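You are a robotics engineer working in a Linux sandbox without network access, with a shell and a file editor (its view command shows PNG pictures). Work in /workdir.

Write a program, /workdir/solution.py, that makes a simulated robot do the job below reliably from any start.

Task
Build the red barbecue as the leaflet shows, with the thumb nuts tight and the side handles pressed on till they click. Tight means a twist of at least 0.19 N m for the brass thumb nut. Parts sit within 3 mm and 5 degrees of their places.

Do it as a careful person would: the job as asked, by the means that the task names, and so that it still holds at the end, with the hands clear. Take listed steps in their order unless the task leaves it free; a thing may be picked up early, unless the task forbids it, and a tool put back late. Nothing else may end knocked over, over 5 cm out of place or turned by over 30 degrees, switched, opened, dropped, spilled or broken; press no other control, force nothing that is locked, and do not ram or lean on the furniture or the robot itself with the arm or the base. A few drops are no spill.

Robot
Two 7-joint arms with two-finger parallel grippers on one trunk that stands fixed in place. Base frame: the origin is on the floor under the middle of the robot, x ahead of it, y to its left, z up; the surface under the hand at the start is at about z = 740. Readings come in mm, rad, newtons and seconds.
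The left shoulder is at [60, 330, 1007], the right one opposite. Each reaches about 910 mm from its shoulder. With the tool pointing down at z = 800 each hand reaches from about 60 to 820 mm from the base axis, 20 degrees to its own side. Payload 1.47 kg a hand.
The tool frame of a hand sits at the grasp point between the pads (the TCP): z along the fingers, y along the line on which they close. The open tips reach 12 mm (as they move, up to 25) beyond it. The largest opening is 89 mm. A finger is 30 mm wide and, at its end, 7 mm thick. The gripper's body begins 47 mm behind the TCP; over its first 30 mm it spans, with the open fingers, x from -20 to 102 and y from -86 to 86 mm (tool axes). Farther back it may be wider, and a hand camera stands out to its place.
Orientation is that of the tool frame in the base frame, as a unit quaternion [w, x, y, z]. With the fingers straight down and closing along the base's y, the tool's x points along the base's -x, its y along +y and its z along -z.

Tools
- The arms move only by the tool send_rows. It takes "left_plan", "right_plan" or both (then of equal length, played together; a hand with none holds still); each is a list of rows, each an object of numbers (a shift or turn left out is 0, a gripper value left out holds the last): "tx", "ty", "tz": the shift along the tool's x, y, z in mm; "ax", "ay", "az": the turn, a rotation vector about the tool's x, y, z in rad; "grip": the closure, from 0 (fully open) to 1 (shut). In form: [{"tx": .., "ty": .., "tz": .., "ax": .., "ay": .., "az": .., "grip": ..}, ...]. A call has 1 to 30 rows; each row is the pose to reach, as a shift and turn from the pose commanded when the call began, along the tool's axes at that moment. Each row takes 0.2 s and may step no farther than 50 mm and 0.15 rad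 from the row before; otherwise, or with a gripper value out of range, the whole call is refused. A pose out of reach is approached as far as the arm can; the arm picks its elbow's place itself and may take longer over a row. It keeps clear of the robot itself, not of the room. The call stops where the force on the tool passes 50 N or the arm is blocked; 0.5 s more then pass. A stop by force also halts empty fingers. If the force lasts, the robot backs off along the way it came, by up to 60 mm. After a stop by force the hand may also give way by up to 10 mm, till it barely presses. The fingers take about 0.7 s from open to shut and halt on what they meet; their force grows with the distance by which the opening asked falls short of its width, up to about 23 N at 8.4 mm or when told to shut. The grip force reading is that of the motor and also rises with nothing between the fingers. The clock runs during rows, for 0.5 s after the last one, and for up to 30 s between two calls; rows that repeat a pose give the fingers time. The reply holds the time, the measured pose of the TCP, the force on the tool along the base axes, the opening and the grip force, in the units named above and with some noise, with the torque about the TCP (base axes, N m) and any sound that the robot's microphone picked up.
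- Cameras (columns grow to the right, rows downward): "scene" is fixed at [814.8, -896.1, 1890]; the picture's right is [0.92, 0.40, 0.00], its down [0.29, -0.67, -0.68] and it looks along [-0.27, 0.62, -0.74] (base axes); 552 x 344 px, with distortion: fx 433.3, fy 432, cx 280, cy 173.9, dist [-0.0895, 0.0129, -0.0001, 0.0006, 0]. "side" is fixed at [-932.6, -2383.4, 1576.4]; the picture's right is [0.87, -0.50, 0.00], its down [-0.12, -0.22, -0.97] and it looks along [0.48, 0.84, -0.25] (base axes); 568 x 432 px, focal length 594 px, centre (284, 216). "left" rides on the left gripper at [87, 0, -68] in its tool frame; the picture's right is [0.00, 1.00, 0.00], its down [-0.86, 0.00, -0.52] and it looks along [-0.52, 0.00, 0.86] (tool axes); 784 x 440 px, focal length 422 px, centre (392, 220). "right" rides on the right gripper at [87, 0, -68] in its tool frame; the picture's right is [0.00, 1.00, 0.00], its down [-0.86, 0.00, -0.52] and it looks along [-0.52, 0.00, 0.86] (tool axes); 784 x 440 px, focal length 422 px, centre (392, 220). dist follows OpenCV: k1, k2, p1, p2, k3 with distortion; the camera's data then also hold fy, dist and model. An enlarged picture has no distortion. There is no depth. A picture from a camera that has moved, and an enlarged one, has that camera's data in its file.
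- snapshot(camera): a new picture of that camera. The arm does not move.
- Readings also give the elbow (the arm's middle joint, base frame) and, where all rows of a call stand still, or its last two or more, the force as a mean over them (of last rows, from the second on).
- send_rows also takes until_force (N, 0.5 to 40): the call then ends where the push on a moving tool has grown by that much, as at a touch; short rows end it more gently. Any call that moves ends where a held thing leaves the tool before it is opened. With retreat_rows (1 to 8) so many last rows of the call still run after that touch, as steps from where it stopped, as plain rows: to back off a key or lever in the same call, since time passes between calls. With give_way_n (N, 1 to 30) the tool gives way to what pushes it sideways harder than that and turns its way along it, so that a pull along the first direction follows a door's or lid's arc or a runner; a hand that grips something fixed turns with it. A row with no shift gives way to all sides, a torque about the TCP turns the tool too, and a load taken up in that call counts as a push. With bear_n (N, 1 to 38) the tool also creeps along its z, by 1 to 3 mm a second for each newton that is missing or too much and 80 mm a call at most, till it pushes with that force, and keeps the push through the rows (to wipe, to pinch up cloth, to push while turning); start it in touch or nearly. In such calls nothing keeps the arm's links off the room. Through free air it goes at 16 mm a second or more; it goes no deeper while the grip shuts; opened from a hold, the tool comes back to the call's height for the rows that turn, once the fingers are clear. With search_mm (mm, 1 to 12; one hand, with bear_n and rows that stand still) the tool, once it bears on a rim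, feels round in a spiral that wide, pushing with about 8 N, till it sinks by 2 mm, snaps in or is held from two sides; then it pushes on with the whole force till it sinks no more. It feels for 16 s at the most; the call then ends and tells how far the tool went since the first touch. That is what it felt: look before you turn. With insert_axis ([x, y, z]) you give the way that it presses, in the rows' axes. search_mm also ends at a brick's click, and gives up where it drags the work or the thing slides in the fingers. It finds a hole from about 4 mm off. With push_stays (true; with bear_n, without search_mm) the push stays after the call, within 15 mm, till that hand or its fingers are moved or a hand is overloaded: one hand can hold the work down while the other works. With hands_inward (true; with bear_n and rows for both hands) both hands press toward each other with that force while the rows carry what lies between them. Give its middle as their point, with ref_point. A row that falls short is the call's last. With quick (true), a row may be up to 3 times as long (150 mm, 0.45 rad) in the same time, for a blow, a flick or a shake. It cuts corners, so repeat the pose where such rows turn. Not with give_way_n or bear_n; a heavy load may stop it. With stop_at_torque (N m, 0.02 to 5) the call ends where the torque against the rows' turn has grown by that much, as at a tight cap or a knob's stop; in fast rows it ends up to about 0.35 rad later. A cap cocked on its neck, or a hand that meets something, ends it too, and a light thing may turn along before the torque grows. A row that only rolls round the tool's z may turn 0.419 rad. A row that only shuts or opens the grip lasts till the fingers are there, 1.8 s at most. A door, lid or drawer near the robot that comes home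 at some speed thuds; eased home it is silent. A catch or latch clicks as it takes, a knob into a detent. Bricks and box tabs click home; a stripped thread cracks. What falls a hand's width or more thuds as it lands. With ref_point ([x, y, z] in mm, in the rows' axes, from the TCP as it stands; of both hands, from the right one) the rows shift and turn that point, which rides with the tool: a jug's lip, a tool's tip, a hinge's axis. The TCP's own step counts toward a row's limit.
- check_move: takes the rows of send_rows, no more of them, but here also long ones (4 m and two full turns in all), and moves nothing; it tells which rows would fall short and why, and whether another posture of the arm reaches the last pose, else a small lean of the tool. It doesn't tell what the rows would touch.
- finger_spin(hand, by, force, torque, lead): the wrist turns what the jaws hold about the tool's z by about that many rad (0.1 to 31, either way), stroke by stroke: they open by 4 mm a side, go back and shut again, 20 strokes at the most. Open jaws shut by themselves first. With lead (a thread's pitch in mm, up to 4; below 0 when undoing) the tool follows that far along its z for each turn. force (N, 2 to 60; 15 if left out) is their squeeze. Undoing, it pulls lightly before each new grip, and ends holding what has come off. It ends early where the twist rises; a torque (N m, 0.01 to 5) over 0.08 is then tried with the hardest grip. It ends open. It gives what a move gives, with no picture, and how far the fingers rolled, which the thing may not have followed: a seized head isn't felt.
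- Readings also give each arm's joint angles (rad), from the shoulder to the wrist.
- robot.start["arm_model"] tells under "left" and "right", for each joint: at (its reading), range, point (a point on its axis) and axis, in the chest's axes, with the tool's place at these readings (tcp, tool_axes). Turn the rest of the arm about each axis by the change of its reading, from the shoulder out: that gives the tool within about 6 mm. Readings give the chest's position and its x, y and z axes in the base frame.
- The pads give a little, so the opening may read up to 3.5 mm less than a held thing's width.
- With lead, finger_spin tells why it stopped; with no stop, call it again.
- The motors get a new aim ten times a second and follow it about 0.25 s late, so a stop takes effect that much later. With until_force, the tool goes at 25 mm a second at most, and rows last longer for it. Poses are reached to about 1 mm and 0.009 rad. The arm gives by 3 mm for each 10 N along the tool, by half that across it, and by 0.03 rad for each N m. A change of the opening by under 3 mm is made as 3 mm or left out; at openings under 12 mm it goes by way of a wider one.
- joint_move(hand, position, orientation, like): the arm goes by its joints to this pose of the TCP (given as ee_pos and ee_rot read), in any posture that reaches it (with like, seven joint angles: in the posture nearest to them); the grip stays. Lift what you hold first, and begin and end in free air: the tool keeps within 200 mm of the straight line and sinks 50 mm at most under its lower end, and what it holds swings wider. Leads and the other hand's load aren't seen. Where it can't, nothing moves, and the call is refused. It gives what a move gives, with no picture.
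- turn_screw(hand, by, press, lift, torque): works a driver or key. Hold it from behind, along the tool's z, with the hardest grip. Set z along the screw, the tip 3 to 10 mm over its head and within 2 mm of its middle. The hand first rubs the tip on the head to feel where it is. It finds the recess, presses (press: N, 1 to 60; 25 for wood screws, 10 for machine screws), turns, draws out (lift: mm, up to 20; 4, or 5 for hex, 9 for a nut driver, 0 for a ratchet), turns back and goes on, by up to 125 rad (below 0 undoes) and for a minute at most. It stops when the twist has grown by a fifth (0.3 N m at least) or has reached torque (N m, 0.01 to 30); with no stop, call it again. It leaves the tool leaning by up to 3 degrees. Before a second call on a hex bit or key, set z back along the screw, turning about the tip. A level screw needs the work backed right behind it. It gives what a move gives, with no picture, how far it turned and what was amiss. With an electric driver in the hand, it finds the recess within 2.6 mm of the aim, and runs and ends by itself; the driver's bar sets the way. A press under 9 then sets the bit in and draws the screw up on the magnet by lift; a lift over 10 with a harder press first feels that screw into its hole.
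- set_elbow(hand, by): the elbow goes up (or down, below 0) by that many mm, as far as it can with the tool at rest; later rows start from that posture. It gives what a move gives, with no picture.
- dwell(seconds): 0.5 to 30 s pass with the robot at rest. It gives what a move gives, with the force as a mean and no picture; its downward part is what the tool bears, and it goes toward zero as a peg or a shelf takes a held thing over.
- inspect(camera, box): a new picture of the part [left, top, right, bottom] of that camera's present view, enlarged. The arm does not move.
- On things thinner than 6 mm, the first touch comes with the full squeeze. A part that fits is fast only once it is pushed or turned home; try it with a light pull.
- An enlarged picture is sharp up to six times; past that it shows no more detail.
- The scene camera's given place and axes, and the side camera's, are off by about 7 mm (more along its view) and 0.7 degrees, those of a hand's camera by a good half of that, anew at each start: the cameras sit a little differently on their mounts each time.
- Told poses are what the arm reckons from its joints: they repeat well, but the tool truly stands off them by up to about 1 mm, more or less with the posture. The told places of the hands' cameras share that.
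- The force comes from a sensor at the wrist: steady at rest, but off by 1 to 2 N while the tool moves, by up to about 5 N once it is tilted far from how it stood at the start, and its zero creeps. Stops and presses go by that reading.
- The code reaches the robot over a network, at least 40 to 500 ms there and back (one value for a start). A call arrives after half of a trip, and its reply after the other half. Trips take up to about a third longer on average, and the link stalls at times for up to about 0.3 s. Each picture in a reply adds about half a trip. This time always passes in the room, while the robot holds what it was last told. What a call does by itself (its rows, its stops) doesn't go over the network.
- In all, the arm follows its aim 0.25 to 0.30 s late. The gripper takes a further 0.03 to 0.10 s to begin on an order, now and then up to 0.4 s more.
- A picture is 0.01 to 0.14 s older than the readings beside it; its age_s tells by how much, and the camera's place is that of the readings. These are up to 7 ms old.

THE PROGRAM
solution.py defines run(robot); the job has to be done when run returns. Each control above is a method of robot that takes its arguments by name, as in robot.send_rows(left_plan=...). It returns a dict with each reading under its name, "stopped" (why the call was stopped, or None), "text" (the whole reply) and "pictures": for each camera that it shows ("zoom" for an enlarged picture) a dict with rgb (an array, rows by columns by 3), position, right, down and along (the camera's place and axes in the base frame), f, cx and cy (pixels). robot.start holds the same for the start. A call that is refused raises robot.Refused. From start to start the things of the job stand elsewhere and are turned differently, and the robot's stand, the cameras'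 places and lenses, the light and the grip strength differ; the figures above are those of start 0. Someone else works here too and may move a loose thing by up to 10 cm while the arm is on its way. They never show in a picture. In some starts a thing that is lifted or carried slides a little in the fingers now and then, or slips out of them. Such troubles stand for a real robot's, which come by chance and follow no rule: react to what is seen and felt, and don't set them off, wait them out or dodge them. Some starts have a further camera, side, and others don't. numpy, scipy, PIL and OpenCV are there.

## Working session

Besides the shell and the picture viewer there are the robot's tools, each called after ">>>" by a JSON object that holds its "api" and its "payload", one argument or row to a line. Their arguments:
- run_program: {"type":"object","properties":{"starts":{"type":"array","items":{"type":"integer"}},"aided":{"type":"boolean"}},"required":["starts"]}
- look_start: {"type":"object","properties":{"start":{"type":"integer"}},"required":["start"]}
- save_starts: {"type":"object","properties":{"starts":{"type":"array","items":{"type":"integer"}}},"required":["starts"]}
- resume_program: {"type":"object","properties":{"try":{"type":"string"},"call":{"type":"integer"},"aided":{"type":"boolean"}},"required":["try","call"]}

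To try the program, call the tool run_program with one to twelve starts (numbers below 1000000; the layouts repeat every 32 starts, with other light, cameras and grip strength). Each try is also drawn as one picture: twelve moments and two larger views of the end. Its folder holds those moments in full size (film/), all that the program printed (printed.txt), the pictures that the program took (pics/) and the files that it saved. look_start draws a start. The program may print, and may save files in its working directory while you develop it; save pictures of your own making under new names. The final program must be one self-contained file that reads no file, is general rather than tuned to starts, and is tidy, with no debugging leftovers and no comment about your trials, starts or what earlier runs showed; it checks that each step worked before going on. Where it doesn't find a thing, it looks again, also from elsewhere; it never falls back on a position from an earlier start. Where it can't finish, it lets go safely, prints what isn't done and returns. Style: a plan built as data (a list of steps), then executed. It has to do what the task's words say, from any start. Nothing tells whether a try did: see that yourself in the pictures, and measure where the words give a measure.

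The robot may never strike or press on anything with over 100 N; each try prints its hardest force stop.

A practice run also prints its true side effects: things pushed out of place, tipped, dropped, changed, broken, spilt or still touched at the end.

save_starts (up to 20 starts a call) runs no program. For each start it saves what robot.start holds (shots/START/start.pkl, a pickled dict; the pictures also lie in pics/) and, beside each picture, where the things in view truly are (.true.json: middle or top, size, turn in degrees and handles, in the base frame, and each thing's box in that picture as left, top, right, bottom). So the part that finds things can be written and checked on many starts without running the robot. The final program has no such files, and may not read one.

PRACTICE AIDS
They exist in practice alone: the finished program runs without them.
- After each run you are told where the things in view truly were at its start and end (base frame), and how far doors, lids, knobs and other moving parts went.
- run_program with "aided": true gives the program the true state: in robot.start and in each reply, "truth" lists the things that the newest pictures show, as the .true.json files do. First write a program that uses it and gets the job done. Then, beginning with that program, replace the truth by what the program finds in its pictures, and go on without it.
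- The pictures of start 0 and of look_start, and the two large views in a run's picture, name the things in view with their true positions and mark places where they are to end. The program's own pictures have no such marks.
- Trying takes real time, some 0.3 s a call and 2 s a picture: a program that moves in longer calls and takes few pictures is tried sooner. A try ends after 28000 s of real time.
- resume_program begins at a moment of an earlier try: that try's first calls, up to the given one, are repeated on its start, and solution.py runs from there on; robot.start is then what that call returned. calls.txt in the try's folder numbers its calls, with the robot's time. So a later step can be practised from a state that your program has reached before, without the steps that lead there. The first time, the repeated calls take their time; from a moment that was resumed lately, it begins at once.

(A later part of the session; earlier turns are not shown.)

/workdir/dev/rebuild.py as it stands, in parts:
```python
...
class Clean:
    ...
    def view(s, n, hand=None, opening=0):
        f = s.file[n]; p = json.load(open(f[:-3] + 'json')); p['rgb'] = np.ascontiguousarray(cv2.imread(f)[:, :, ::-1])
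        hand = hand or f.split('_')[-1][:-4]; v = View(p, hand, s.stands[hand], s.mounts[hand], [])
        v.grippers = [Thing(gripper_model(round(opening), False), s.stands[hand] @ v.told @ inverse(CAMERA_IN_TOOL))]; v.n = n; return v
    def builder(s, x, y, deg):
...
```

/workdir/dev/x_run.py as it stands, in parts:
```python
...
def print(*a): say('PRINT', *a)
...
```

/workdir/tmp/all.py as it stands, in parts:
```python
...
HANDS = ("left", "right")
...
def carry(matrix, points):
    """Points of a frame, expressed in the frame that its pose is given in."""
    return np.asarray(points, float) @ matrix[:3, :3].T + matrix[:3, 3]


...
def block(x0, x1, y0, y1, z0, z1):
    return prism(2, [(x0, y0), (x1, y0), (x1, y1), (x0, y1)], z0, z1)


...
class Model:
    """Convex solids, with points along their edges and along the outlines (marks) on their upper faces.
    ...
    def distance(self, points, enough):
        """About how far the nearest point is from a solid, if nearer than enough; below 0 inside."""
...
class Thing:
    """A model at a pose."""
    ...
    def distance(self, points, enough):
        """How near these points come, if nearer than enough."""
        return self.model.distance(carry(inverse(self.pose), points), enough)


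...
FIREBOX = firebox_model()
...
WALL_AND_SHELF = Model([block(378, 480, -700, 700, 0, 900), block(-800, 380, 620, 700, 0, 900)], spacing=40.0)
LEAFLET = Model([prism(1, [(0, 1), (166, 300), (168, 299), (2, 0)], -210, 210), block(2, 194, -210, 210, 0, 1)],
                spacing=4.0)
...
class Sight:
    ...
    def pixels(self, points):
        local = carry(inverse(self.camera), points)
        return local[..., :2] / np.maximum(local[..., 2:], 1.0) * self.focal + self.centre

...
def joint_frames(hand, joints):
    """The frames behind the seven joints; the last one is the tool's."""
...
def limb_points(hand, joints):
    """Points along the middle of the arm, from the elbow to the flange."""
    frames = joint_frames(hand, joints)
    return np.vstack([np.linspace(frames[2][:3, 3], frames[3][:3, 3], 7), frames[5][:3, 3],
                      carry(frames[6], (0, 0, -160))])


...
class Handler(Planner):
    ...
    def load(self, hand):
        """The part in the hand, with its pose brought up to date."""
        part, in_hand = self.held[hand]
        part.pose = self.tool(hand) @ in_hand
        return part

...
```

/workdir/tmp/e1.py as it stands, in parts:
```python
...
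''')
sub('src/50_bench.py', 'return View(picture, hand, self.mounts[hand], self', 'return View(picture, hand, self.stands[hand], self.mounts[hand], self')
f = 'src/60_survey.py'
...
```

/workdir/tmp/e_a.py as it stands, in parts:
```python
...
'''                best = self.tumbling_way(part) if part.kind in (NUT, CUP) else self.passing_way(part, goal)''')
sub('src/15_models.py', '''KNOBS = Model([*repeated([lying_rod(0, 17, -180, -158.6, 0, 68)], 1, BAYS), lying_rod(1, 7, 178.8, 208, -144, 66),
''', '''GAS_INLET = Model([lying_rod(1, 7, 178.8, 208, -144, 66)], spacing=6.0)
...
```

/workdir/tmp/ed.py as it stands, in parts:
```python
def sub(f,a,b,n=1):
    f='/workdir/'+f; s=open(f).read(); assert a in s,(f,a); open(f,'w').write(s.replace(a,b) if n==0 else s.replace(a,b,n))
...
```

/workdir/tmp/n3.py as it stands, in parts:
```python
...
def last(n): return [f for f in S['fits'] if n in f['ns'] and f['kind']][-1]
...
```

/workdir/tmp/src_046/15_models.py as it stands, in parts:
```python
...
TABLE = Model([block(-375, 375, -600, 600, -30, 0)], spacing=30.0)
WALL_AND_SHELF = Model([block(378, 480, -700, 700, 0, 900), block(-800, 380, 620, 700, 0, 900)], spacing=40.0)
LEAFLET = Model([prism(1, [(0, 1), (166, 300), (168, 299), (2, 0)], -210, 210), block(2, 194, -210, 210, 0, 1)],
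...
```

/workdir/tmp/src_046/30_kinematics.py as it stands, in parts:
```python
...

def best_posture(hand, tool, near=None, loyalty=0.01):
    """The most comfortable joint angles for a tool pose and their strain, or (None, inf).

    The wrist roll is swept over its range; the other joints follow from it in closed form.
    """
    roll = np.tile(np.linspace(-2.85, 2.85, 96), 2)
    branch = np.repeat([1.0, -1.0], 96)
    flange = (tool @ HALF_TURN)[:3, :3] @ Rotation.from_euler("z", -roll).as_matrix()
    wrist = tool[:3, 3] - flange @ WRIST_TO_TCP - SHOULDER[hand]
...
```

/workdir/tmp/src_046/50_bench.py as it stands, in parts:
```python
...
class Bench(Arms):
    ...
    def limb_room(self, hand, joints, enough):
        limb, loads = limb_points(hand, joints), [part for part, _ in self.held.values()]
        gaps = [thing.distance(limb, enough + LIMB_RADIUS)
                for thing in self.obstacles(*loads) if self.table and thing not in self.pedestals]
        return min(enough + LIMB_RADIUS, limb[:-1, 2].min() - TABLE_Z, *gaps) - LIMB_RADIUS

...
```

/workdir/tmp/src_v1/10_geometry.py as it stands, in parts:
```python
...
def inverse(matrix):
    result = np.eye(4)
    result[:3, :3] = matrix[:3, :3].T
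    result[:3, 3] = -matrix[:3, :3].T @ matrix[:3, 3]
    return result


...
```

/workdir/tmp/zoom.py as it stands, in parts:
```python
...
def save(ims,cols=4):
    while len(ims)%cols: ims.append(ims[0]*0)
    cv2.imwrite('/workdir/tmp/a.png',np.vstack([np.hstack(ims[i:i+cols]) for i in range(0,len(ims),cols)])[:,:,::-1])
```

View /workdir/tmp/a.png

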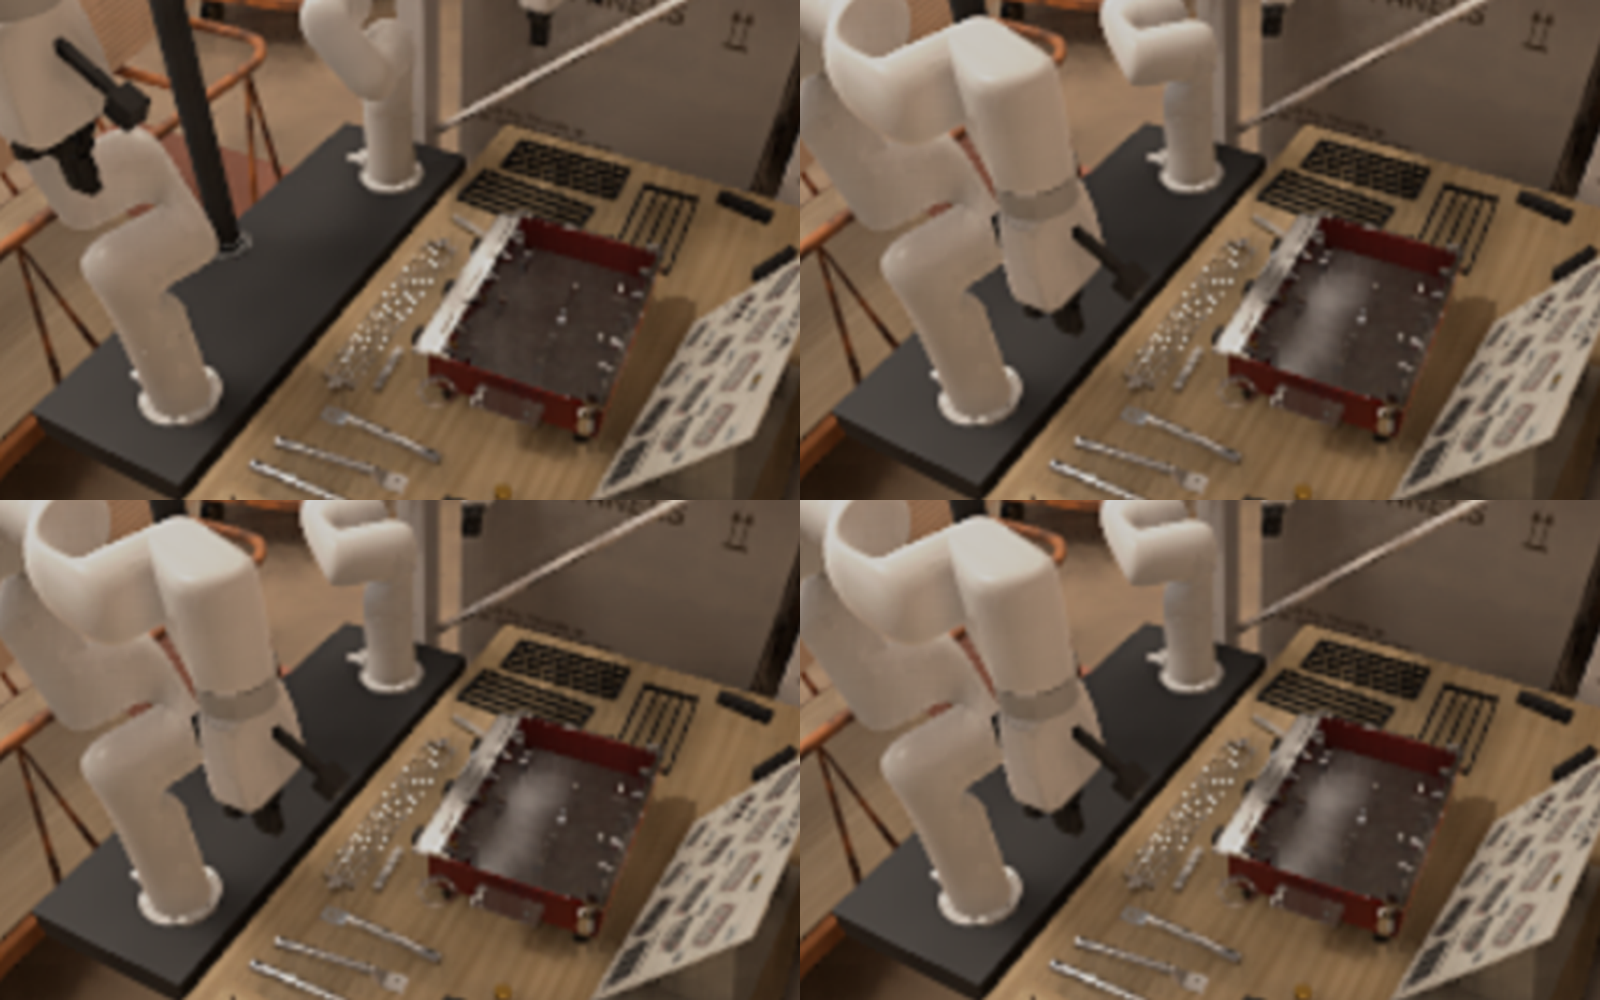

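```bash
cd /workdir; cat > tmp/u1.py <<'EOF'
exec(open('/workdir/dev/offb.py').read())
def extra(hand, j):
    F = joint_frames(hand, j)
    return np.vstack([carry(F[2], [(0, 55, 0), (0, -55, 0)]), carry(F[3], [(0, 0, -230), (0, 0, -150)])])
rows = []
for d in sorted(glob.glob('/workdir/runs/03[5-9]_*') + glob.glob('/workdir/runs/04[0134]_*')):
    try: S = pickle.load(open(d + '/state.pkl', 'rb')); table = S['table']
    except Exception: continue
    obs = {'shelf': Thing(WALL_AND_SHELF, table), 'leaflet': Thing(LEAFLET, S['leaflet']), 'firebox': Thing(FIREBOX, S['firebox'])}
    best = {}; last = {}
    for n, c, k, r in S['trace']:
        for hand in HANDS:
            if hand + '_joint angles' not in r: continue
            j = np.array(r[hand + '_joint angles'])
            if hand in last and np.abs(j - last[hand]).max() < 0.05 and 'leant' not in r['text']: continue
            last[hand] = j; E = extra(hand, j)
            for name, t in obs.items():
                g = [t.distance(E[i:i + 1], 150) - 62 for i in range(4)]
                if 'leant' in r['text'] and hand + ' fore' in r['text']: print('LEANT', d[-12:], n, hand, name, np.round(g), round(t.distance(limb_points(hand, j), 150) - 62), j.round(2))
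                if min(g) < 20: best.setdefault((hand, name), []).append((n, int(np.argmin(g)), round(min(g))))
    if best: print(d[-12:], 'table y %.0f' % table[1, 3], {k: (len(v), sorted(v, key=lambda x: x[2])[:4]) for k, v in best.items()})
EOF
python3 tmp/u1.py | cut -c1-220
```

```text
035_start215 table y 23 {('left', 'shelf'): (1, [(34, 0, 15)])}
036_start219 table y 23 {('left', 'shelf'): (3, [(199, 0, 9), (205, 0, 9), (31, 0, 18)])}
036_start225 table y -27 {('left', 'shelf'): (1, [(64, 0, 10)])}
038_start257 table y -27 {('left', 'shelf'): (2, [(617, 0, 13), (614, 0, 17)])}
LEANT 039_start270 332 right shelf [88 88 88 88] 88 [-0.45  0.92  0.31  2.57 -1.6  -0.86 -0.34]
LEANT 039_start270 332 right leaflet [88 88 88 88] 88 [-0.45  0.92  0.31  2.57 -1.6  -0.86 -0.34]
LEANT 039_start270 332 right firebox [88 88 88 88] 88 [-0.45  0.92  0.31  2.57 -1.6  -0.86 -0.34]
LEANT 039_start270 333 right shelf [88 88 88 88] 88 [-0.45  0.92  0.31  2.57 -1.6  -0.86 -0.34]
LEANT 039_start270 333 right leaflet [88 88 88 88] 88 [-0.45  0.92  0.31  2.57 -1.6  -0.86 -0.34]
LEANT 039_start270 333 right firebox [88 88 88 88] 88 [-0.45  0.92  0.31  2.57 -1.6  -0.86 -0.34]
LEANT 039_start270 334 right shelf [88 88 88 88] 88 [-0.46  0.74  0.35  2.63 -1.64 -0.89 -0.2 ]
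LEANT 039_start270 334 right leaflet [88 88 88 88] 88 [-0.46  0.74  0.35  2.63 -1.64 -0.89 -0.2 ]
LEANT 039_start270 334 right firebox [88 88 88 88] 88 [-0.46  0.74  0.35  2.63 -1.64 -0.89 -0.2 ]
040_start279 table y 24 {('left', 'shelf'): (1, [(28, 0, 18)])}
040_start280 table y 24 {('left', 'shelf'): (1, [(31, 0, 18)])}
040_start283 table y 23 {('left', 'shelf'): (2, [(28, 0, 13), (399, 0, 20)])}
LEANT 040_start284 166 left shelf [88 88 88 88] 88 [ 0.38  0.7   0.04  2.08  1.71  1.96 -1.42]
LEANT 040_start284 166 left leaflet [88 88 88 88] 88 [ 0.38  0.7   0.04  2.08  1.71  1.96 -1.42]
LEANT 040_start284 166 left firebox [88 88 88 88] -28 [ 0.38  0.7   0.04  2.08  1.71  1.96 -1.42]
LEANT 040_start284 170 left shelf [88 88 88 88] 88 [ 0.43  0.7  -0.02  2.09  1.73  2.   -1.41]
LEANT 040_start284 170 left leaflet [88 88 88 88] 88 [ 0.43  0.7  -0.02  2.09  1.73  2.   -1.41]
LEANT 040_start284 170 left firebox [88 88 88 88] -28 [ 0.43  0.7  -0.02  2.09  1.73  2.   -1.41]
LEANT 040_start284 171 left shelf [88 88 88 88] 88 [ 0.43  0.63 -0.01  2.12  1.75  1.98 -1.37]
LEANT 040_start284 171 left leaflet [88 88 88 88] 88 [ 0.43  0.63 -0.01  2.12  1.75  1.98 -1.37]
LEANT 040_start284 171 left firebox [88 88 88 88] -12 [ 0.43  0.63 -0.01  2.12  1.75  1.98 -1.37]
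LEANT 040_start284 174 left shelf [88 88 88 88] 88 [ 0.44  0.7  -0.02  2.08  1.73  2.   -1.42]
LEANT 040_start284 174 left leaflet [88 88 88 88] 88 [ 0.44  0.7  -0.02  2.08  1.73  2.   -1.42]
LEANT 040_start284 174 left firebox [88 88 88 88] -27 [ 0.44  0.7  -0.02  2.08  1.73  2.   -1.42]
LEANT 040_start284 175 left shelf [88 88 88 88] 88 [ 0.43  0.64 -0.01  2.12  1.74  1.99 -1.38]
LEANT 040_start284 175 left leaflet [88 88 88 88] 88 [ 0.43  0.64 -0.01  2.12  1.74  1.99 -1.38]
LEANT 040_start284 175 left firebox [88 88 88 88] -12 [ 0.43  0.64 -0.01  2.12  1.74  1.99 -1.38]
LEANT 040_start284 178 left shelf [88 88 88 88] 88 [ 0.44  0.7  -0.02  2.08  1.73  2.   -1.41]
LEANT 040_start284 178 left leaflet [88 88 88 88] 88 [ 0.44  0.7  -0.02  2.08  1.73  2.   -1.41]
LEANT 040_start284 178 left firebox [88 88 88 88] -27 [ 0.44  0.7  -0.02  2.08  1.73  2.   -1.41]
LEANT 040_start284 179 left shelf [88 88 88 88] 88 [ 0.43  0.71 -0.02  2.08  1.73  2.   -1.42]
LEANT 040_start284 179 left leaflet [88 88 88 88] 88 [ 0.43  0.71 -0.02  2.08  1.73  2.   -1.42]
LEANT 040_start284 179 left firebox [88 88 88 88] -27 [ 0.43  0.71 -0.02  2.08  1.73  2.   -1.42]
LEANT 040_start284 180 left shelf [88 88 88 88] 88 [ 0.43  0.71 -0.02  2.08  1.72  2.   -1.42]
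LEANT 040_start284 180 left leaflet [88 88 88 88] 88 [ 0.43  0.71 -0.02  2.08  1.72  2.   -1.42]
LEANT 040_start284 180 left firebox [88 88 88 88] -27 [ 0.43  0.71 -0.02  2.08  1.72  2.   -1.42]
```

```bash
cd /workdir/tmp; cat > e_b.py <<'EOF'
from ed import *
sub('src/15_models.py', '''WALL_AND_SHELF = Model([block(378, 480, -700, 700, 0, 900), block(-800, 380, 620, 700, 0, 900)], spacing=40.0)''',
'''WALL_AND_SHELF = Model([block(378, 480, -700, 700, 0, 900), block(-800, 380, 620, 700, 0, 900),
                        block(-700, -550, 595, 620, 0, 900)], spacing=40.0)''')
sub('src/30_kinematics.py', '''def best_posture(''', '''def bulge_points(hand, joints):
    """Points in the elbow's housings and in the forearm's crook, which stand out from the middle of the arm."""
    elbow, forearm = joint_frames(hand, joints)[2:4]
    return np.vstack([carry(elbow, [(0, 70, 0), (0, -70, 0)]), carry(forearm, [(0, 0, -230), (0, 0, -150)])])


def best_posture(''')
sub('src/50_bench.py', '''        limb, loads = limb_points(hand, joints), [part for part, _ in self.held.values()]
''', '''        limb = np.vstack([bulge_points(hand, joints), limb_points(hand, joints)])
        loads = [part for part, _ in self.held.values()]
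''')
EOF
python3 e_b.py; cd ..; ./build.sh; sed -i 's/^def extra(hand, j):/extra = bulge_points\ndef _e(hand, j):/; s/if .leant. in r\[.text.\] and hand/if 0 and hand/' tmp/u1.py; python3 tmp/u1.py | cut -c1-220; tail -22 dev/sim.py; grep -n "exec\|open(" dev/lib.py | head -5
```

```text
035_start211 table y -28 {('left', 'shelf'): (1, [(362, 0, -8)])}
035_start214 table y 21 {('left', 'shelf'): (3, [(335, 0, -6), (444, 0, -6), (549, 0, -6)])}
035_start215 table y 23 {('left', 'shelf'): (2, [(34, 0, 7), (483, 0, 9)])}
035_start216 table y 24 {('left', 'shelf'): (2, [(350, 0, -15), (33, 0, 17)])}
036_start218 table y -27 {('left', 'shelf'): (2, [(157, 0, -10), (159, 0, 0)])}
036_start219 table y 23 {('left', 'shelf'): (6, [(205, 0, -3), (199, 0, 1), (200, 0, 7), (31, 0, 9)])}
036_start221 table y 73 {('left', 'shelf'): (1, [(143, 0, 15)])}
036_start225 table y -27 {('left', 'shelf'): (2, [(64, 0, -28), (87, 0, -6)])}
037_start250 table y -27 {('left', 'shelf'): (1, [(44, 0, -5)])}
037_start251 table y 23 {('left', 'shelf'): (1, [(31, 0, 14)])}
038_start257 table y -27 {('left', 'shelf'): (4, [(617, 0, 0), (614, 0, 4), (613, 0, 10), (10, 0, 12)])}
038_start259 table y 74 {('left', 'shelf'): (1, [(392, 0, 12)])}
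038_start260 table y 74 {('left', 'shelf'): (1, [(24, 0, 18)])}
038_start261 table y 23 {('left', 'shelf'): (2, [(59, 0, 0), (26, 0, 17)])}
039_start275 table y -28 {('left', 'shelf'): (3, [(442, 0, -6), (27, 0, 12), (78, 0, 20)])}
040_start279 table y 24 {('left', 'shelf'): (1, [(28, 0, 11)])}
040_start280 table y 24 {('left', 'shelf'): (2, [(381, 0, -16), (31, 0, 9)])}
040_start283 table y 23 {('left', 'shelf'): (3, [(28, 0, -23), (399, 0, 9), (32, 0, 12)])}
040_start286 table y 73 {('left', 'shelf'): (1, [(472, 0, 7)])}
044_start307 table y -27 {('left', 'shelf'): (3, [(348, 0, -17), (12, 0, -3), (558, 0, -1)])}
    key = int(key[0]) if key else min(pickle.load(open(d + '/ck.pkl', 'rb')))
    b = builder_at(run, key); b.__class__ = Sim; t0 = time.time(); out = []
    if edit: edit(b)
    for k in steps:
        LOG.clear()
        for leg in range(8):
            if PLAN[k] not in b.open_steps(): break
            try: b.advance(PLAN[k])
            except Trouble as e:
                LOG.append(f'TROUBLE {e}')
                try: b.free_hands()
                except Trouble as e: LOG.append(f'IN RECOVERY {e}'); b.held.clear()
                if sum('TROUBLE' in l for l in LOG) > 1: break
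        if PLAN[k] in b.open_steps():
            LOG.append('NOT DONE'); loose = [p for p in b.parts if p.kind is PLAN[k].kind and not p.step]
            if loose: p = loose[0]; LOG.append(str(carry(inverse(b.firebox.pose), p.middle()).round())); p.pose = b.firebox.pose @ PLAN[k].seat; p.step = PLAN[k]; p.fastened = True
        if len(LOG) > 1 + (PLAN[k].kind is NUT) or any(l[0] == '*' for l in LOG): out.append(f'{k}: ' + ' '.join(dict.fromkeys(LOG)))
    try: b.go_home()
    except Trouble as e: out.append(f'HOME {e}')
    print(run, '%.0fs' % (time.time() - t0), 'clock %.0f' % b.clock, '\n    '.join([''] + out), flush=True); return b
if __name__ == '__main__':
    for name in sys.argv[1:]: simulate(name)
2:exec(compile(''.join(open(f).read() for f in sorted(glob.glob('/workdir/src/*.py'))),'/workdir/tmp/all.py','exec'))
3:open('/workdir/tmp/all.py','w').write(''.join(open(f).read() for f in sorted(glob.glob('/workdir/src/*.py'))))
7:def truth(s): return json.load(open(f'/workdir/shots/{s%32}/pics/000_scene.true.json'))['things']
12:    L=pickle.load(open(f'/workdir/runs/{run}/log.pkl','rb'))
24:    d=glob.glob(f'/workdir/runs/{run}*')[0]; S=pickle.load(open(d+'/state.pkl','rb'))
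```

```bash
cd /workdir; cat > tmp/u2.py <<'EOF'
exec(open('/workdir/dev/offb.py').read())
for run, ns in (('036_start225', [64, 87]), ('040_start283', [28]), ('044_start307', [348, 12, 558]), ('040_start280', [381]), ('035_start216', [350]), ('036_start218', [157]), ('035_start211', [362]), ('035_start214', [335]), ('039_start275', [442]), ('038_start257', [617])):
    S = pickle.load(open(f'/workdir/runs/{run}/state.pkl', 'rb')); table = S['table']; T = {n: (c, r) for n, c, k, r in S['trace']}
    for n in ns:
        c, r = T[n]; j = np.array(r['left_joint angles']); F = joint_frames('left', j)
        print(run, n, c, '->', T[n + 1][0], 'tcp', np.round(r['left_ee_pos']), 'w', r['left_gripper_width'], 'elbow', carry(inverse(table), F[2][:3, 3]).round(), 'hinge', F[2][:3, 1].round(2), 'crook', carry(inverse(table), bulge_points('left', j)[2]).round())
EOF
python3 tmp/u2.py | cut -c1-220; cat > tmp/u3.py <<'EOF'
exec(open('/workdir/dev/rebuild.py').read())
c = Clean('046_start315'); b = c.builder(509, 18, -87)
from PIL import Image
tiles = []
for n in c.file:
    if 'left' not in c.file[n] or n > 1230: continue
    v = c.view(n); P = carry(b.table.pose, np.array([(-620, 615, z) for z in (-100, 0, 100, 200)]))
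    px = v.pixels(P); depth = carry(inverse(v.camera), P)[:, 2]
    k = ((px > 0).all(1) & (px < v.size).all(1) & (depth > 50)).sum()
    if k >= 2 and not any(np.linalg.norm(v.camera[:3, 3] - t[0]) < 40 for t in tiles):
        img = v.rgb.copy()
        for x, col in ((-700, (255, 0, 0)), (-650, (0, 255, 0)), (-600, (0, 0, 255)), (-550, (255, 255, 0))):
            Q = carry(b.table.pose, np.array([(x, 615, z) for z in np.arange(-740, 300, 20)])); ok = carry(inverse(v.camera), Q)[:, 2] > 50
            for u, w in v.pixels(Q[ok]): cv2.circle(img, (int(np.clip(u, -99, 999)), int(np.clip(w, -99, 999))), 2, col, -1)
        tiles.append((v.camera[:3, 3], img)); print(n, v.camera[:3, 3].round())
tiles = [t[1] for t in tiles][:4]; tiles += [tiles[0] * 0] * (4 - len(tiles))
Image.fromarray(np.vstack([np.hstack(tiles[:2]), np.hstack(tiles[2:])])).save('/workdir/tmp/a.png')
EOF
python3 tmp/u3.py
```

```text
036_start225 64 joint_move -> snapshot tcp [ 414.  221. 1069.] w 0.0 elbow [-674.  500.  496.] hinge [ 0.29  0.88 -0.38] crook [-547.  477.  541.]
036_start225 87 joint_move -> snapshot tcp [ 610.  383. 1038.] w 0.0 elbow [-535.  475.  540.] hinge [-0.07  0.92 -0.39] crook [-401.  491.  554.]
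040_start283 28 joint_move -> snapshot tcp [ 423.  356. 1024.] w 0.0 elbow [-563.  504.  479.] hinge [ 0.02  0.73 -0.68] crook [-435.  534.  515.]
044_start307 348 joint_move -> snapshot tcp [654. 486. 970.] w 0.0 elbow [-527.  488.  524.] hinge [-0.27  0.89 -0.38] crook [-399.  509.  482.]
044_start307 12 joint_move -> snapshot tcp [ 297.  136. 1054.] w 0.0 elbow [-762.  483.  482.] hinge [0.65 0.76 0.04] crook [-671.  402.  545.]
044_start307 558 joint_move -> inspect tcp [503. 268. 934.] w 0.0 elbow [-555.  470.  539.] hinge [ 0.01  0.92 -0.39] crook [-418.  467.  535.]
040_start280 381 joint_move -> inspect tcp [ 424.  208. 1117.] w 18.9 elbow [-625.  495.  460.] hinge [ 0.37  0.77 -0.52] crook [-500.  469.  509.]
035_start216 350 joint_move -> inspect tcp [ 422.  206. 1116.] w 19.2 elbow [-610.  493.  461.] hinge [ 0.37  0.78 -0.51] crook [-485.  466.  510.]
036_start218 157 joint_move -> snapshot tcp [542. 220. 992.] w 0.0 elbow [-542.  481.  537.] hinge [ 0.19  0.89 -0.41] crook [-418.  438.  500.]
035_start211 362 joint_move -> inspect tcp [ 425.   72. 1112.] w 18.8 elbow [-580.  503.  526.] hinge [ 0.76  0.54 -0.36] crook [-491.  417.  584.]
035_start214 335 joint_move -> snapshot tcp [ 298.  441. 1055.] w 0.0 elbow [-575.  483.  489.] hinge [ 0.13  0.81 -0.57] crook [-460.  512.  557.]
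039_start275 442 joint_move -> inspect tcp [ 424.   70. 1112.] w 18.9 elbow [-580.  501.  527.] hinge [ 0.76  0.54 -0.36] crook [-491.  415.  584.]
038_start257 617 send_rows -> send_rows tcp [747. 389. 778.] w 34.8 elbow [-325.  499.  403.] hinge [-0.24  0.84 -0.48] crook [-193.  521.  377.]
15 [ 270.  571. 1155.]
764 [ 391.  533. 1136.]
```

View /workdir/tmp/a.png

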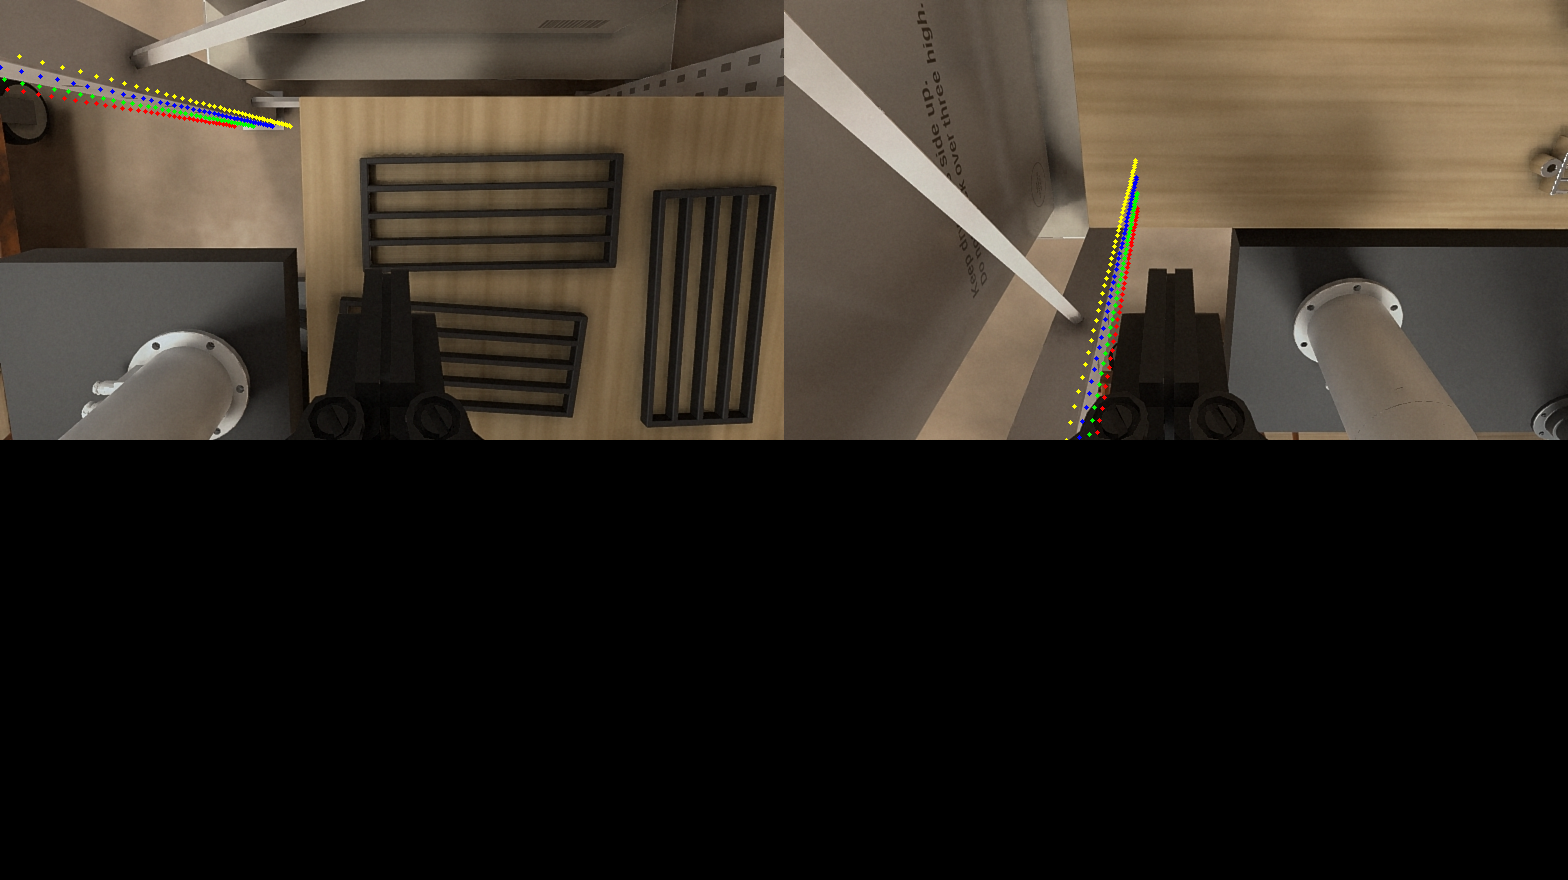

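```bash
cd /workdir && ls && cat build.sh && cat tmp/cfg.py; cat tmp/resume.txt; wc -l src/* solution.py; cat dev/sim.py | head -80
```

```text
__pycache__
build.sh
dev
pics
runs
shots
solution.py
src
start0
tmp
#!/bin/bash
# build.sh            -> clean solution.py
# build.sh dev/x.py   -> solution.py with hooks and an experiment's own run()
cd /workdir
cat src/*.py > solution.py
if [ -n "$1" ]; then cat dev/hooks.py "$@" >> solution.py; fi
python3 -m py_compile solution.py
skip = lambda s: []
   242 src/10_geometry.py
   124 src/15_models.py
   307 src/20_vision.py
   208 src/25_finding.py
   150 src/27_search.py
    94 src/30_kinematics.py
   116 src/40_arms.py
   242 src/50_bench.py
   263 src/60_survey.py
   325 src/70_planner.py
   365 src/80_fitter.py
   199 src/85_plan.py
  2635 solution.py
  5270 total
"""kinematic dry run of the plan from a checkpoint, with perfect perception: sim.py RUN[:KEY] ..."""
exec(open('/workdir/dev/offb.py').read())
LOG = []
def locate(thing, views, blockers, spread, bounds, frame):
    counts = [len(visible_edges(thing, v, blockers)[0]) for v in views]
    full = len(visible_edges(thing, Sight(looking_at(thing.middle(), 600, 0) @ CAMERA_IN_TOOL), [])[0])
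    if sum(counts) < 0.25 * full and thing.model is not FIREBOX: LOG.append(f'POOR SIGHT {counts}/{full}')
    return Fit(thing.pose, 1.0, 1.0) if sum(counts) > 5 else Fit(thing.pose)
def fit(thing, *a): return Fit(thing.pose, 1.0, 1.0, None, 999)
class Sim(Builder):
    clock = 0; way = None
    def register(self, views, anew): return True
    def mount(self, step, way): self.way = way; super().mount(step, way)
    def put(self, hand, tool, joints):
        x, y, z, w = Rotation.from_matrix(tool[:3, :3]).as_quat(); self.aim[hand] = tool
        self.state.update({f'{hand}_ee_pos': tool[:3, 3], f'{hand}_ee_rot': [w, x, y, z], f'{hand}_joint angles': joints})
    def call(self, control, **k):
        for hand in HANDS:
            if hand + '_plan' in k: self.grip(hand, 88.7 * (1 - k[hand + '_plan'][-1]['grip']))
    def grip(self, hand, opening):
        w = self.way
        for v in (w, w and w.first):
            if opening == 0 and v and not v.dragged and v.hand == hand and apart(v.part.pose @ v.hold, self.aim[hand])[0] < 5: opening = v.part.kind.width
        self.state[f'{hand}_gripper_width'] = opening
    def touches(self, hand, tool):
        if tool[2, 3] >= self.aim[hand][2, 3] - 1e-6: return hand in self.held and self.way.part.kind is NUT and self.threaded
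        if hand in self.held:
            part, T = self.held[hand]; at = part.at(tool @ T)
            return at.probes()[:, 2].min() < TABLE_Z or (np.linalg.norm((at.pose - self.way.end)[:2, 3]) < 3 and at.pose[2, 3] < self.way.end[2, 3])
        return self.opening(hand) < 1 and clearance(self.gripper(hand, tool), [self.way.part], 1) < -0.3
    threaded = False
    def start_thread(self, hand): self.threaded = True; r = super().start_thread(hand); self.threaded = False; return r
    def send(self, hand, poses, openings=(), **options):
        self.clock += 0.2 * len(poses) + 0.8
        for p in poses:
            j = best_posture(hand, p, self.joints(hand), 1.0)[0]
            if j is None: LOG.append(f'unreach {hand} {p[:3, 3].round()}'); j = self.joints(hand)
            if 'until_force' in options and self.touches(hand, p): return 'touch'
            self.put(hand, p, j)
        if len(openings): self.state[f'{hand}_gripper_width'] = openings[-1]
        if 'bear_n' in options: self.heard += 'snap'
        return 'torque' if 'stop_at_torque' in options else None
    def swing(self, hand, tool, joints): self.put(hand, tool, joints); self.clock += 3.5
    def snap(self, hand, zoom_on=None): return self.sight(hand, self.tool(hand))
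    def confirm(self, part):
        self.look_round(part, 2); part.rough = False
        if tilt_of(part.pose) < 0.01:
            z = TABLE_Z
            while clearance(part.at(flat(*part.pose[:2, 3], z)), self.things(part), 1) < -2: z += 7
            part.pose = flat(*part.pose[:2, 3], z)
        return True
    def put_down(self, hand, place):
        part = self.held[hand][0]; super().put_down(hand, place); t = tilt_of(part.pose)
        if t > 0.02:
            axis = unit(np.cross(UP, part.pose[:3, 2])); goal = 0 if t < 0.8 else np.pi / 2
            part.pose[:3, :3] = pose(turn=axis * (goal - t))[:3, :3] @ part.pose[:3, :3]; part.pose = on_table(part, part.pose)
    def choose_way(self, step, parts):
        t0 = time.time(); w = super().choose_way(step, parts); direct = apart(nearest_alike(w.part.at(w.end) if 0 else Part(w.part.model, w.end, w.part.kind), self.firebox.pose @ step.seat), w.end)[0] < 1
        if w.first: LOG.append(f'*PASS {w.first.hand[0]}>{w.hand[0]} {w.cost:.1f} meet {w.first.end[:3, 3].round()} to {w.end[:3, 3].round()} ({time.time() - t0:.0f}s)')
        else: LOG.append(f"{'' if direct and w.cost < 3 else '*'}{w.hand[0]}{w.cost:.1f}/{np.arcsin((w.start @ w.hold)[2, 0]):.1f}" + (f' drag {(w.end - w.start)[:2, 3].round()}' if w.dragged else '' if direct else f' via {w.end[:3, 3].round()}') + (f' ({time.time() - t0:.0f}s)' if time.time() - t0 > 15 else ''))
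        return w
    def post_lookout(self, way):
        super().post_lookout(way)
        if not self.lookout: LOG.append('NO LOOKOUT')
    def follow(self, hand, goal, *a):
        r = super().follow(hand, goal, *a)
        if not r and self.lookout and goal is self.lookout[0]: LOG.append('LOOKOUT BLOCKED')
        return r
def simulate(name, steps=range(20), edit=None):
    run, *key = name.split(':'); d = glob.glob(f'/workdir/runs/{run}*')[0]
    key = int(key[0]) if key else min(pickle.load(open(d + '/ck.pkl', 'rb')))
    b = builder_at(run, key); b.__class__ = Sim; t0 = time.time(); out = []
    if edit: edit(b)
    for k in steps:
        LOG.clear()
        for leg in range(8):
            if PLAN[k] not in b.open_steps(): break
            try: b.advance(PLAN[k])
            except Trouble as e:
                LOG.append(f'TROUBLE {e}')
```

```bash
cd /workdir && cat src/50_bench*
```

```text
# ---------------------------------------------------------------------------------------------
# Getting about and looking
# ---------------------------------------------------------------------------------------------

HOME = {hand: pointing_down((330, 380 * SIDE[hand], 1080), 0) for hand in HANDS}
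ASIDE = {hand: pointing_down((200, 440 * SIDE[hand], 1260), 0) for hand in HANDS}
HEADINGS = np.arange(12) * np.pi / 6
LIMB_RADIUS = 62.0
ROOM, ELBOW_ROOM = 20.0, 45.0      # the gaps that a travelling arm keeps from things and from the other arm


@dataclass(eq=False)
class Part(Thing):
    kind: Kind = None
    step: object = None     # the step that is done with it
    fastened: bool = False
    rough: bool = False     # whether it has yet to be seen which way up it rests


def swept(hand, first, last):
    """The stances, each a tool pose and its joint angles, that follow as the joints swing from one to another."""
    count = int(max(apart(first[0], last[0])[0] / 30, np.abs(last[1] - first[1]).max() / 0.12)) + 2
    return [(joint_frames(hand, joints)[-1], joints) for joints in np.linspace(first[1], last[1], count)[1:-1]] + [last]


def crossing(hand, tool):
    """What it costs for a hand to be on the other one's side."""
    return max(-SIDE[hand] * tool[1, 3], 0) / 500


class Bench(Arms):
    """The arms, and what is known of the things around them."""

    def __init__(self, robot):
        super().__init__(robot)
        self.mounts = {hand: np.eye(4) for hand in HANDS}
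        self.held = {}
        self.firebox = Thing(FIREBOX, flat(560, 90, TABLE_Z))
        self.table = self.leaflet = self.board = None
        self.parts = []
        self.pedestals = [Thing(PEDESTAL, flat(*SHOULDER[hand][:2], TABLE_Z)) for hand in HANDS]

    def things(self, *without):
        """All that stands on the table, as far as it is known."""
        known = [self.firebox, Thing(KNOBS, self.firebox.pose), self.leaflet, self.board, *self.parts]
        return [thing for thing in known if thing and thing not in without]

    def obstacles(self, *without):
        room = [Thing(WALL_AND_SHELF, self.table.pose)] if self.table else []
        return self.things(*without) + room + self.pedestals

    def gripper(self, hand, tool=None):
        return Thing(gripper_model(round(self.opening(hand)), True), self.tool(hand) if tool is None else tool)

    def grippers_in_sight(self, hand, tool):
        """What the hand's camera has before it of both grippers, with the hand at this pose."""
        return [Thing(gripper_model(round(self.opening(hand)), False), tool), self.gripper(OTHER[hand])]

    def sight(self, hand, tool):
        return Sight(tool @ CAMERA_IN_TOOL @ self.mounts[hand], self.grippers_in_sight(hand, tool))

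    def room(self, hand, tool, joints, enough):
        """The gap that the arm and its load would keep from the room, if smaller than enough."""
        load, obstacles = [self.gripper(hand, tool)], self.obstacles()
        if hand in self.held:
            part, in_hand = self.held[hand]
            load.append(part.at(tool @ in_hand))
            obstacles.remove(part)
        for thing in load:
            enough = min(clearance(thing, obstacles, enough), thing.probes()[:, 2].min() - TABLE_Z)
        return self.limb_room(hand, joints, enough)

    def limb_room(self, hand, joints, enough):
        limb = np.vstack([bulge_points(hand, joints), limb_points(hand, joints)])
        loads = [part for part, _ in self.held.values()]
        gaps = [thing.distance(limb, enough + LIMB_RADIUS)
                for thing in self.obstacles(*loads) if self.table and thing not in self.pedestals]
        return min(enough + LIMB_RADIUS, limb[:-1, 2].min() - TABLE_Z, *gaps) - LIMB_RADIUS

    def arm_points(self, hand, tool, joints):
        limb = limb_points(hand, joints)
        points = [limb, np.linspace(SHOULDER[hand], limb[0], 4), SHOULDER[hand] + ring(65, 0, corners=8),
                  carry(tool, [(0, 0, -90), (70, 0, -80), (0, 0, -25)])]
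        if hand in self.held:
            part, in_hand = self.held[hand]
            ends = np.linspace(part.model.low, part.model.high, 5) * (1, 0, 1)
            points.append(carry(tool @ in_hand, ends))
        return np.vstack(points)

    def elbow_room(self, hand, tool, joints, other_poses=()):
        """The gap that the arm would keep from the other one, at these poses or else where that is."""
        other = OTHER[hand]
        stances = [(at, best_posture(other, at)[0]) for at in other_poses] or [(self.tool(other), self.joints(other))]
        theirs = np.vstack([self.arm_points(other, *stance) for stance in stances if stance[1] is not None])
        return cdist(self.arm_points(hand, tool, joints), theirs).min() - 2 * LIMB_RADIUS

    def way_out(self, hand, stance, level):
        """The stances from this one into the open at the level: up, then towards the robot if need be."""
        def shifted(shift):
            at = pose(shift) @ tool
            return (at, best_posture(hand, at, posture, 1.0)[0]) if shift.any() else stance

        tool, posture = stance
        rise = max(level - tool[2, 3], 0)
        ups = (shifted(min(rise, height) * UP) for height in (rise, 90, 60, 30, 0))
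        knee = next(up for up in ups if up[1] is not None)
        inwards = unit(((300, 0, 0) + np.outer((165, 500, -100), (0, SIDE[hand], 0)) - tool[:3, 3]) * (1, 1, 0))
        for back in [0 * UP] + [length * inward for length in (30, 60, 120, 200) for inward in inwards]:
            end = shifted(back + rise * UP)
            if end[1] is not None and self.room(hand, *end, ROOM) >= ROOM:
                least = self.room(hand, *knee, ROOM) - 1
                line = [shifted((at - tool)[:3, 3]) for at in subdivided(knee[0], [end[0]], 20, 1)[:-1]]
                if all(self.room(hand, at, knee[1] if joints is None else joints, ROOM) >= least
                       for at, joints in line):
                    return [knee, end]
        return None

    def swings_clear(self, hand, first, last, least):
        """Whether the arm keeps its room, and the least gap from the other arm, as it swings between these stances."""
        swing = swept(hand, first, last)
        return (all(self.elbow_room(hand, *stance) >= least for stance in swing)
                and all(self.room(hand, *stance, ROOM) >= ROOM for stance in swing[::-1]))

    def detour(self, hand, first, last, least):
        """Stances with clear swings from the first to the last; they branch off from both at random till they meet."""
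        random, trees = np.random.default_rng(0), ([[first]], [[last]])
        for tree, others in (trees, trees[::-1]) * 150:
            branch = tree[random.integers(len(tree))]
            tool = pose(random.normal((0, 0, 40), 90)) @ branch[-1][0] @ pose(turn=random.normal(0, 0.4, 3))
            joints = best_posture(hand, tool, branch[-1][1], 0.3)[0]
            if joints is not None and self.swings_clear(hand, branch[-1], (tool, joints), least):
                tree.append(branch + [(tool, joints)])
                for other in (others[0], min(others, key=lambda other: np.abs(other[-1][1] - joints).max())):
                    if self.swings_clear(hand, (tool, joints), other[-1], least):
                        return (tree[-1] + other[::-1])[::1 if tree is trees[0] else -1]
        return None

    def arrival(self, hand, goal, work):
        """The posture for the goal: near the one planned for the work beyond it, or else near the present one."""
        planned = None if work is None else best_posture(hand, work)[0]
        return best_posture(hand, goal, *((self.joints(hand), 0.01) if planned is None else (planned, 0.1)))[0]

    def route(self, hand, goal, work, devious):
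        """The lowest clear way to the goal: its straight beginning, the stances to swing through, its straight end."""
        start, end = (self.aim[hand], self.joints(hand)), (goal, self.arrival(hand, goal, work))
        if end[1] is None or self.elbow_room(hand, *end) < ELBOW_ROOM - 5 or self.room(hand, *end, 0) < -6:
            return None
        least, heights = min(ELBOW_ROOM, self.elbow_room(hand, *start)) - 5, (start[0][2, 3], goal[2, 3])
        ways = []
        for level in sorted({*heights, *np.arange(min(heights) + 30, 1210, 30)}):
            out = self.way_out(hand, start, level)
            into = out and self.way_out(hand, end, level)
            if into and all(self.elbow_room(hand, *stance) >= least for stance in out + into):
                ways.append(([out[0][0], out[1][0]], [out[1], into[1]], [into[0][0], goal]))
                if self.swings_clear(hand, out[1], into[1], least):
                    return ways[-1]
        for beginning, (first, last), ending in ways[len(ways) // 2:][:devious]:
            stances = self.detour(hand, first, last, least)
            return stances and (beginning, stances, ending)
        return None

    def swing_through(self, hand, stances):
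        """Swings to the last of the stances, in shorter stretches if the robot refuses a long one."""
        with contextlib.suppress(Trouble):
            return self.swing(hand, *stances[-1])
        half = len(stances) // 2
        if half < 3:
            return self.move(hand, *(tool for tool, _ in stances))
        return self.swing_through(hand, stances[:half]) or self.swing_through(hand, stances[half:])

    def follow(self, hand, goal, work=None, devious=False, tries=3):
        """Goes to the goal if there is a clear way, which may be a devious one; tells whether there was."""
        def straight(waypoints):
            stretches = itertools.pairwise([self.aim[hand], *waypoints])
            waypoints = [end for start, end in stretches if apart(start, end)[0] > 0.01]
            return self.move(hand, *waypoints) if waypoints else None

        if np.allclose(self.aim[hand], goal):
            return True
        route = tries and self.route(hand, goal, work, devious)
        if not route:
            return False
        beginning, stances, ending = route
        stop = straight(beginning)
        if stop == "out of reach" or (not stop and np.abs(self.joints(hand) - stances[0][1]).max() > 0.25):
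            return self.follow(hand, goal, work, devious, tries - 1)
        for first, last in itertools.pairwise(stances):
            stop = stop or self.swing_through(hand, swept(hand, first, last))
        stop = stop or straight(ending)
        if stop and stop != "out of reach":
            raise Trouble(f"the {hand} arm was stopped on its way: {stop}")
        return not stop

    def travel(self, hand, goal, work=None):
        """Takes the hand through free air to the goal, with the other hand out of the way if need be.

        work is the tool pose to which it will go on from there.
        """
        other = OTHER[hand]
        rests = ((other, HOME), (other, ASIDE), (hand, HOME), (other, ASIDE))
        for devious in (False, True):
            if self.follow(hand, goal, work, devious) or any(
                    self.follow(mover, rest[mover], None, devious) and self.follow(hand, goal, work, devious)
                    for mover, rest in rests):
                return
        raise Trouble(f"the {hand} arm has no clear way to {goal[:3, 3].round()}")

    def go_home(self):
        for hand in sorted(HANDS, key=lambda hand: -SIDE[hand] * self.aim[hand][1, 3]):
            self.travel(hand, HOME[hand])

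    def viewpoint(self, hand, target, distances, fault, headings=HEADINGS, other_poses=()):
        """The tool pose for looking at the target whose strain and fault are least, or None."""
        options = []
        for distance, heading, slant in itertools.product(distances, headings, (-0.6, -0.3, 0.0, 0.3, 0.6, 0.9)):
            tool = looking_at(target, distance, heading, slant)
            joints, strain = best_posture(hand, tool, self.joints(hand))
            if joints is not None:
                options.append((strain + crossing(hand, tool), tool, joints))
        best, least = None, np.inf
        for strain, tool, joints in sorted(options, key=lambda option: option[0]):
            if (strain < least and self.room(hand, tool, joints, 45) >= 45
                    and self.elbow_room(hand, tool, joints, other_poses or [HOME[OTHER[hand]]]) > ELBOW_ROOM):
                cost = strain + fault(self.sight(hand, tool))
                if cost < least:
                    best, least = tool, cost
        return best, least

    def snap(self, hand, zoom_on=None):
        """A picture of the hand's camera; enlarged, if points are given that it has to show."""
        if zoom_on is None:
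            picture = self.call("snapshot", camera=hand)["pictures"][hand]
        else:
            sight = self.sight(hand, self.tool(hand))
            pixels = sight.pixels(zoom_on).clip(0, sight.size)
            half = sight.size / 2 * np.clip((np.ptp(pixels, axis=0) / sight.size).max(), 1 / 4, 1)
            middle = ((pixels.min(0) + pixels.max(0)) / 2).clip(half, sight.size - half)
            box = np.r_[middle - half, middle + half].round().astype(int).tolist()
            picture = self.call("inspect", camera=hand, box=box)["pictures"]["zoom"]
        return View(picture, hand, self.stands[hand], self.mounts[hand], self.grippers_in_sight(hand, self.tool(hand)))
```

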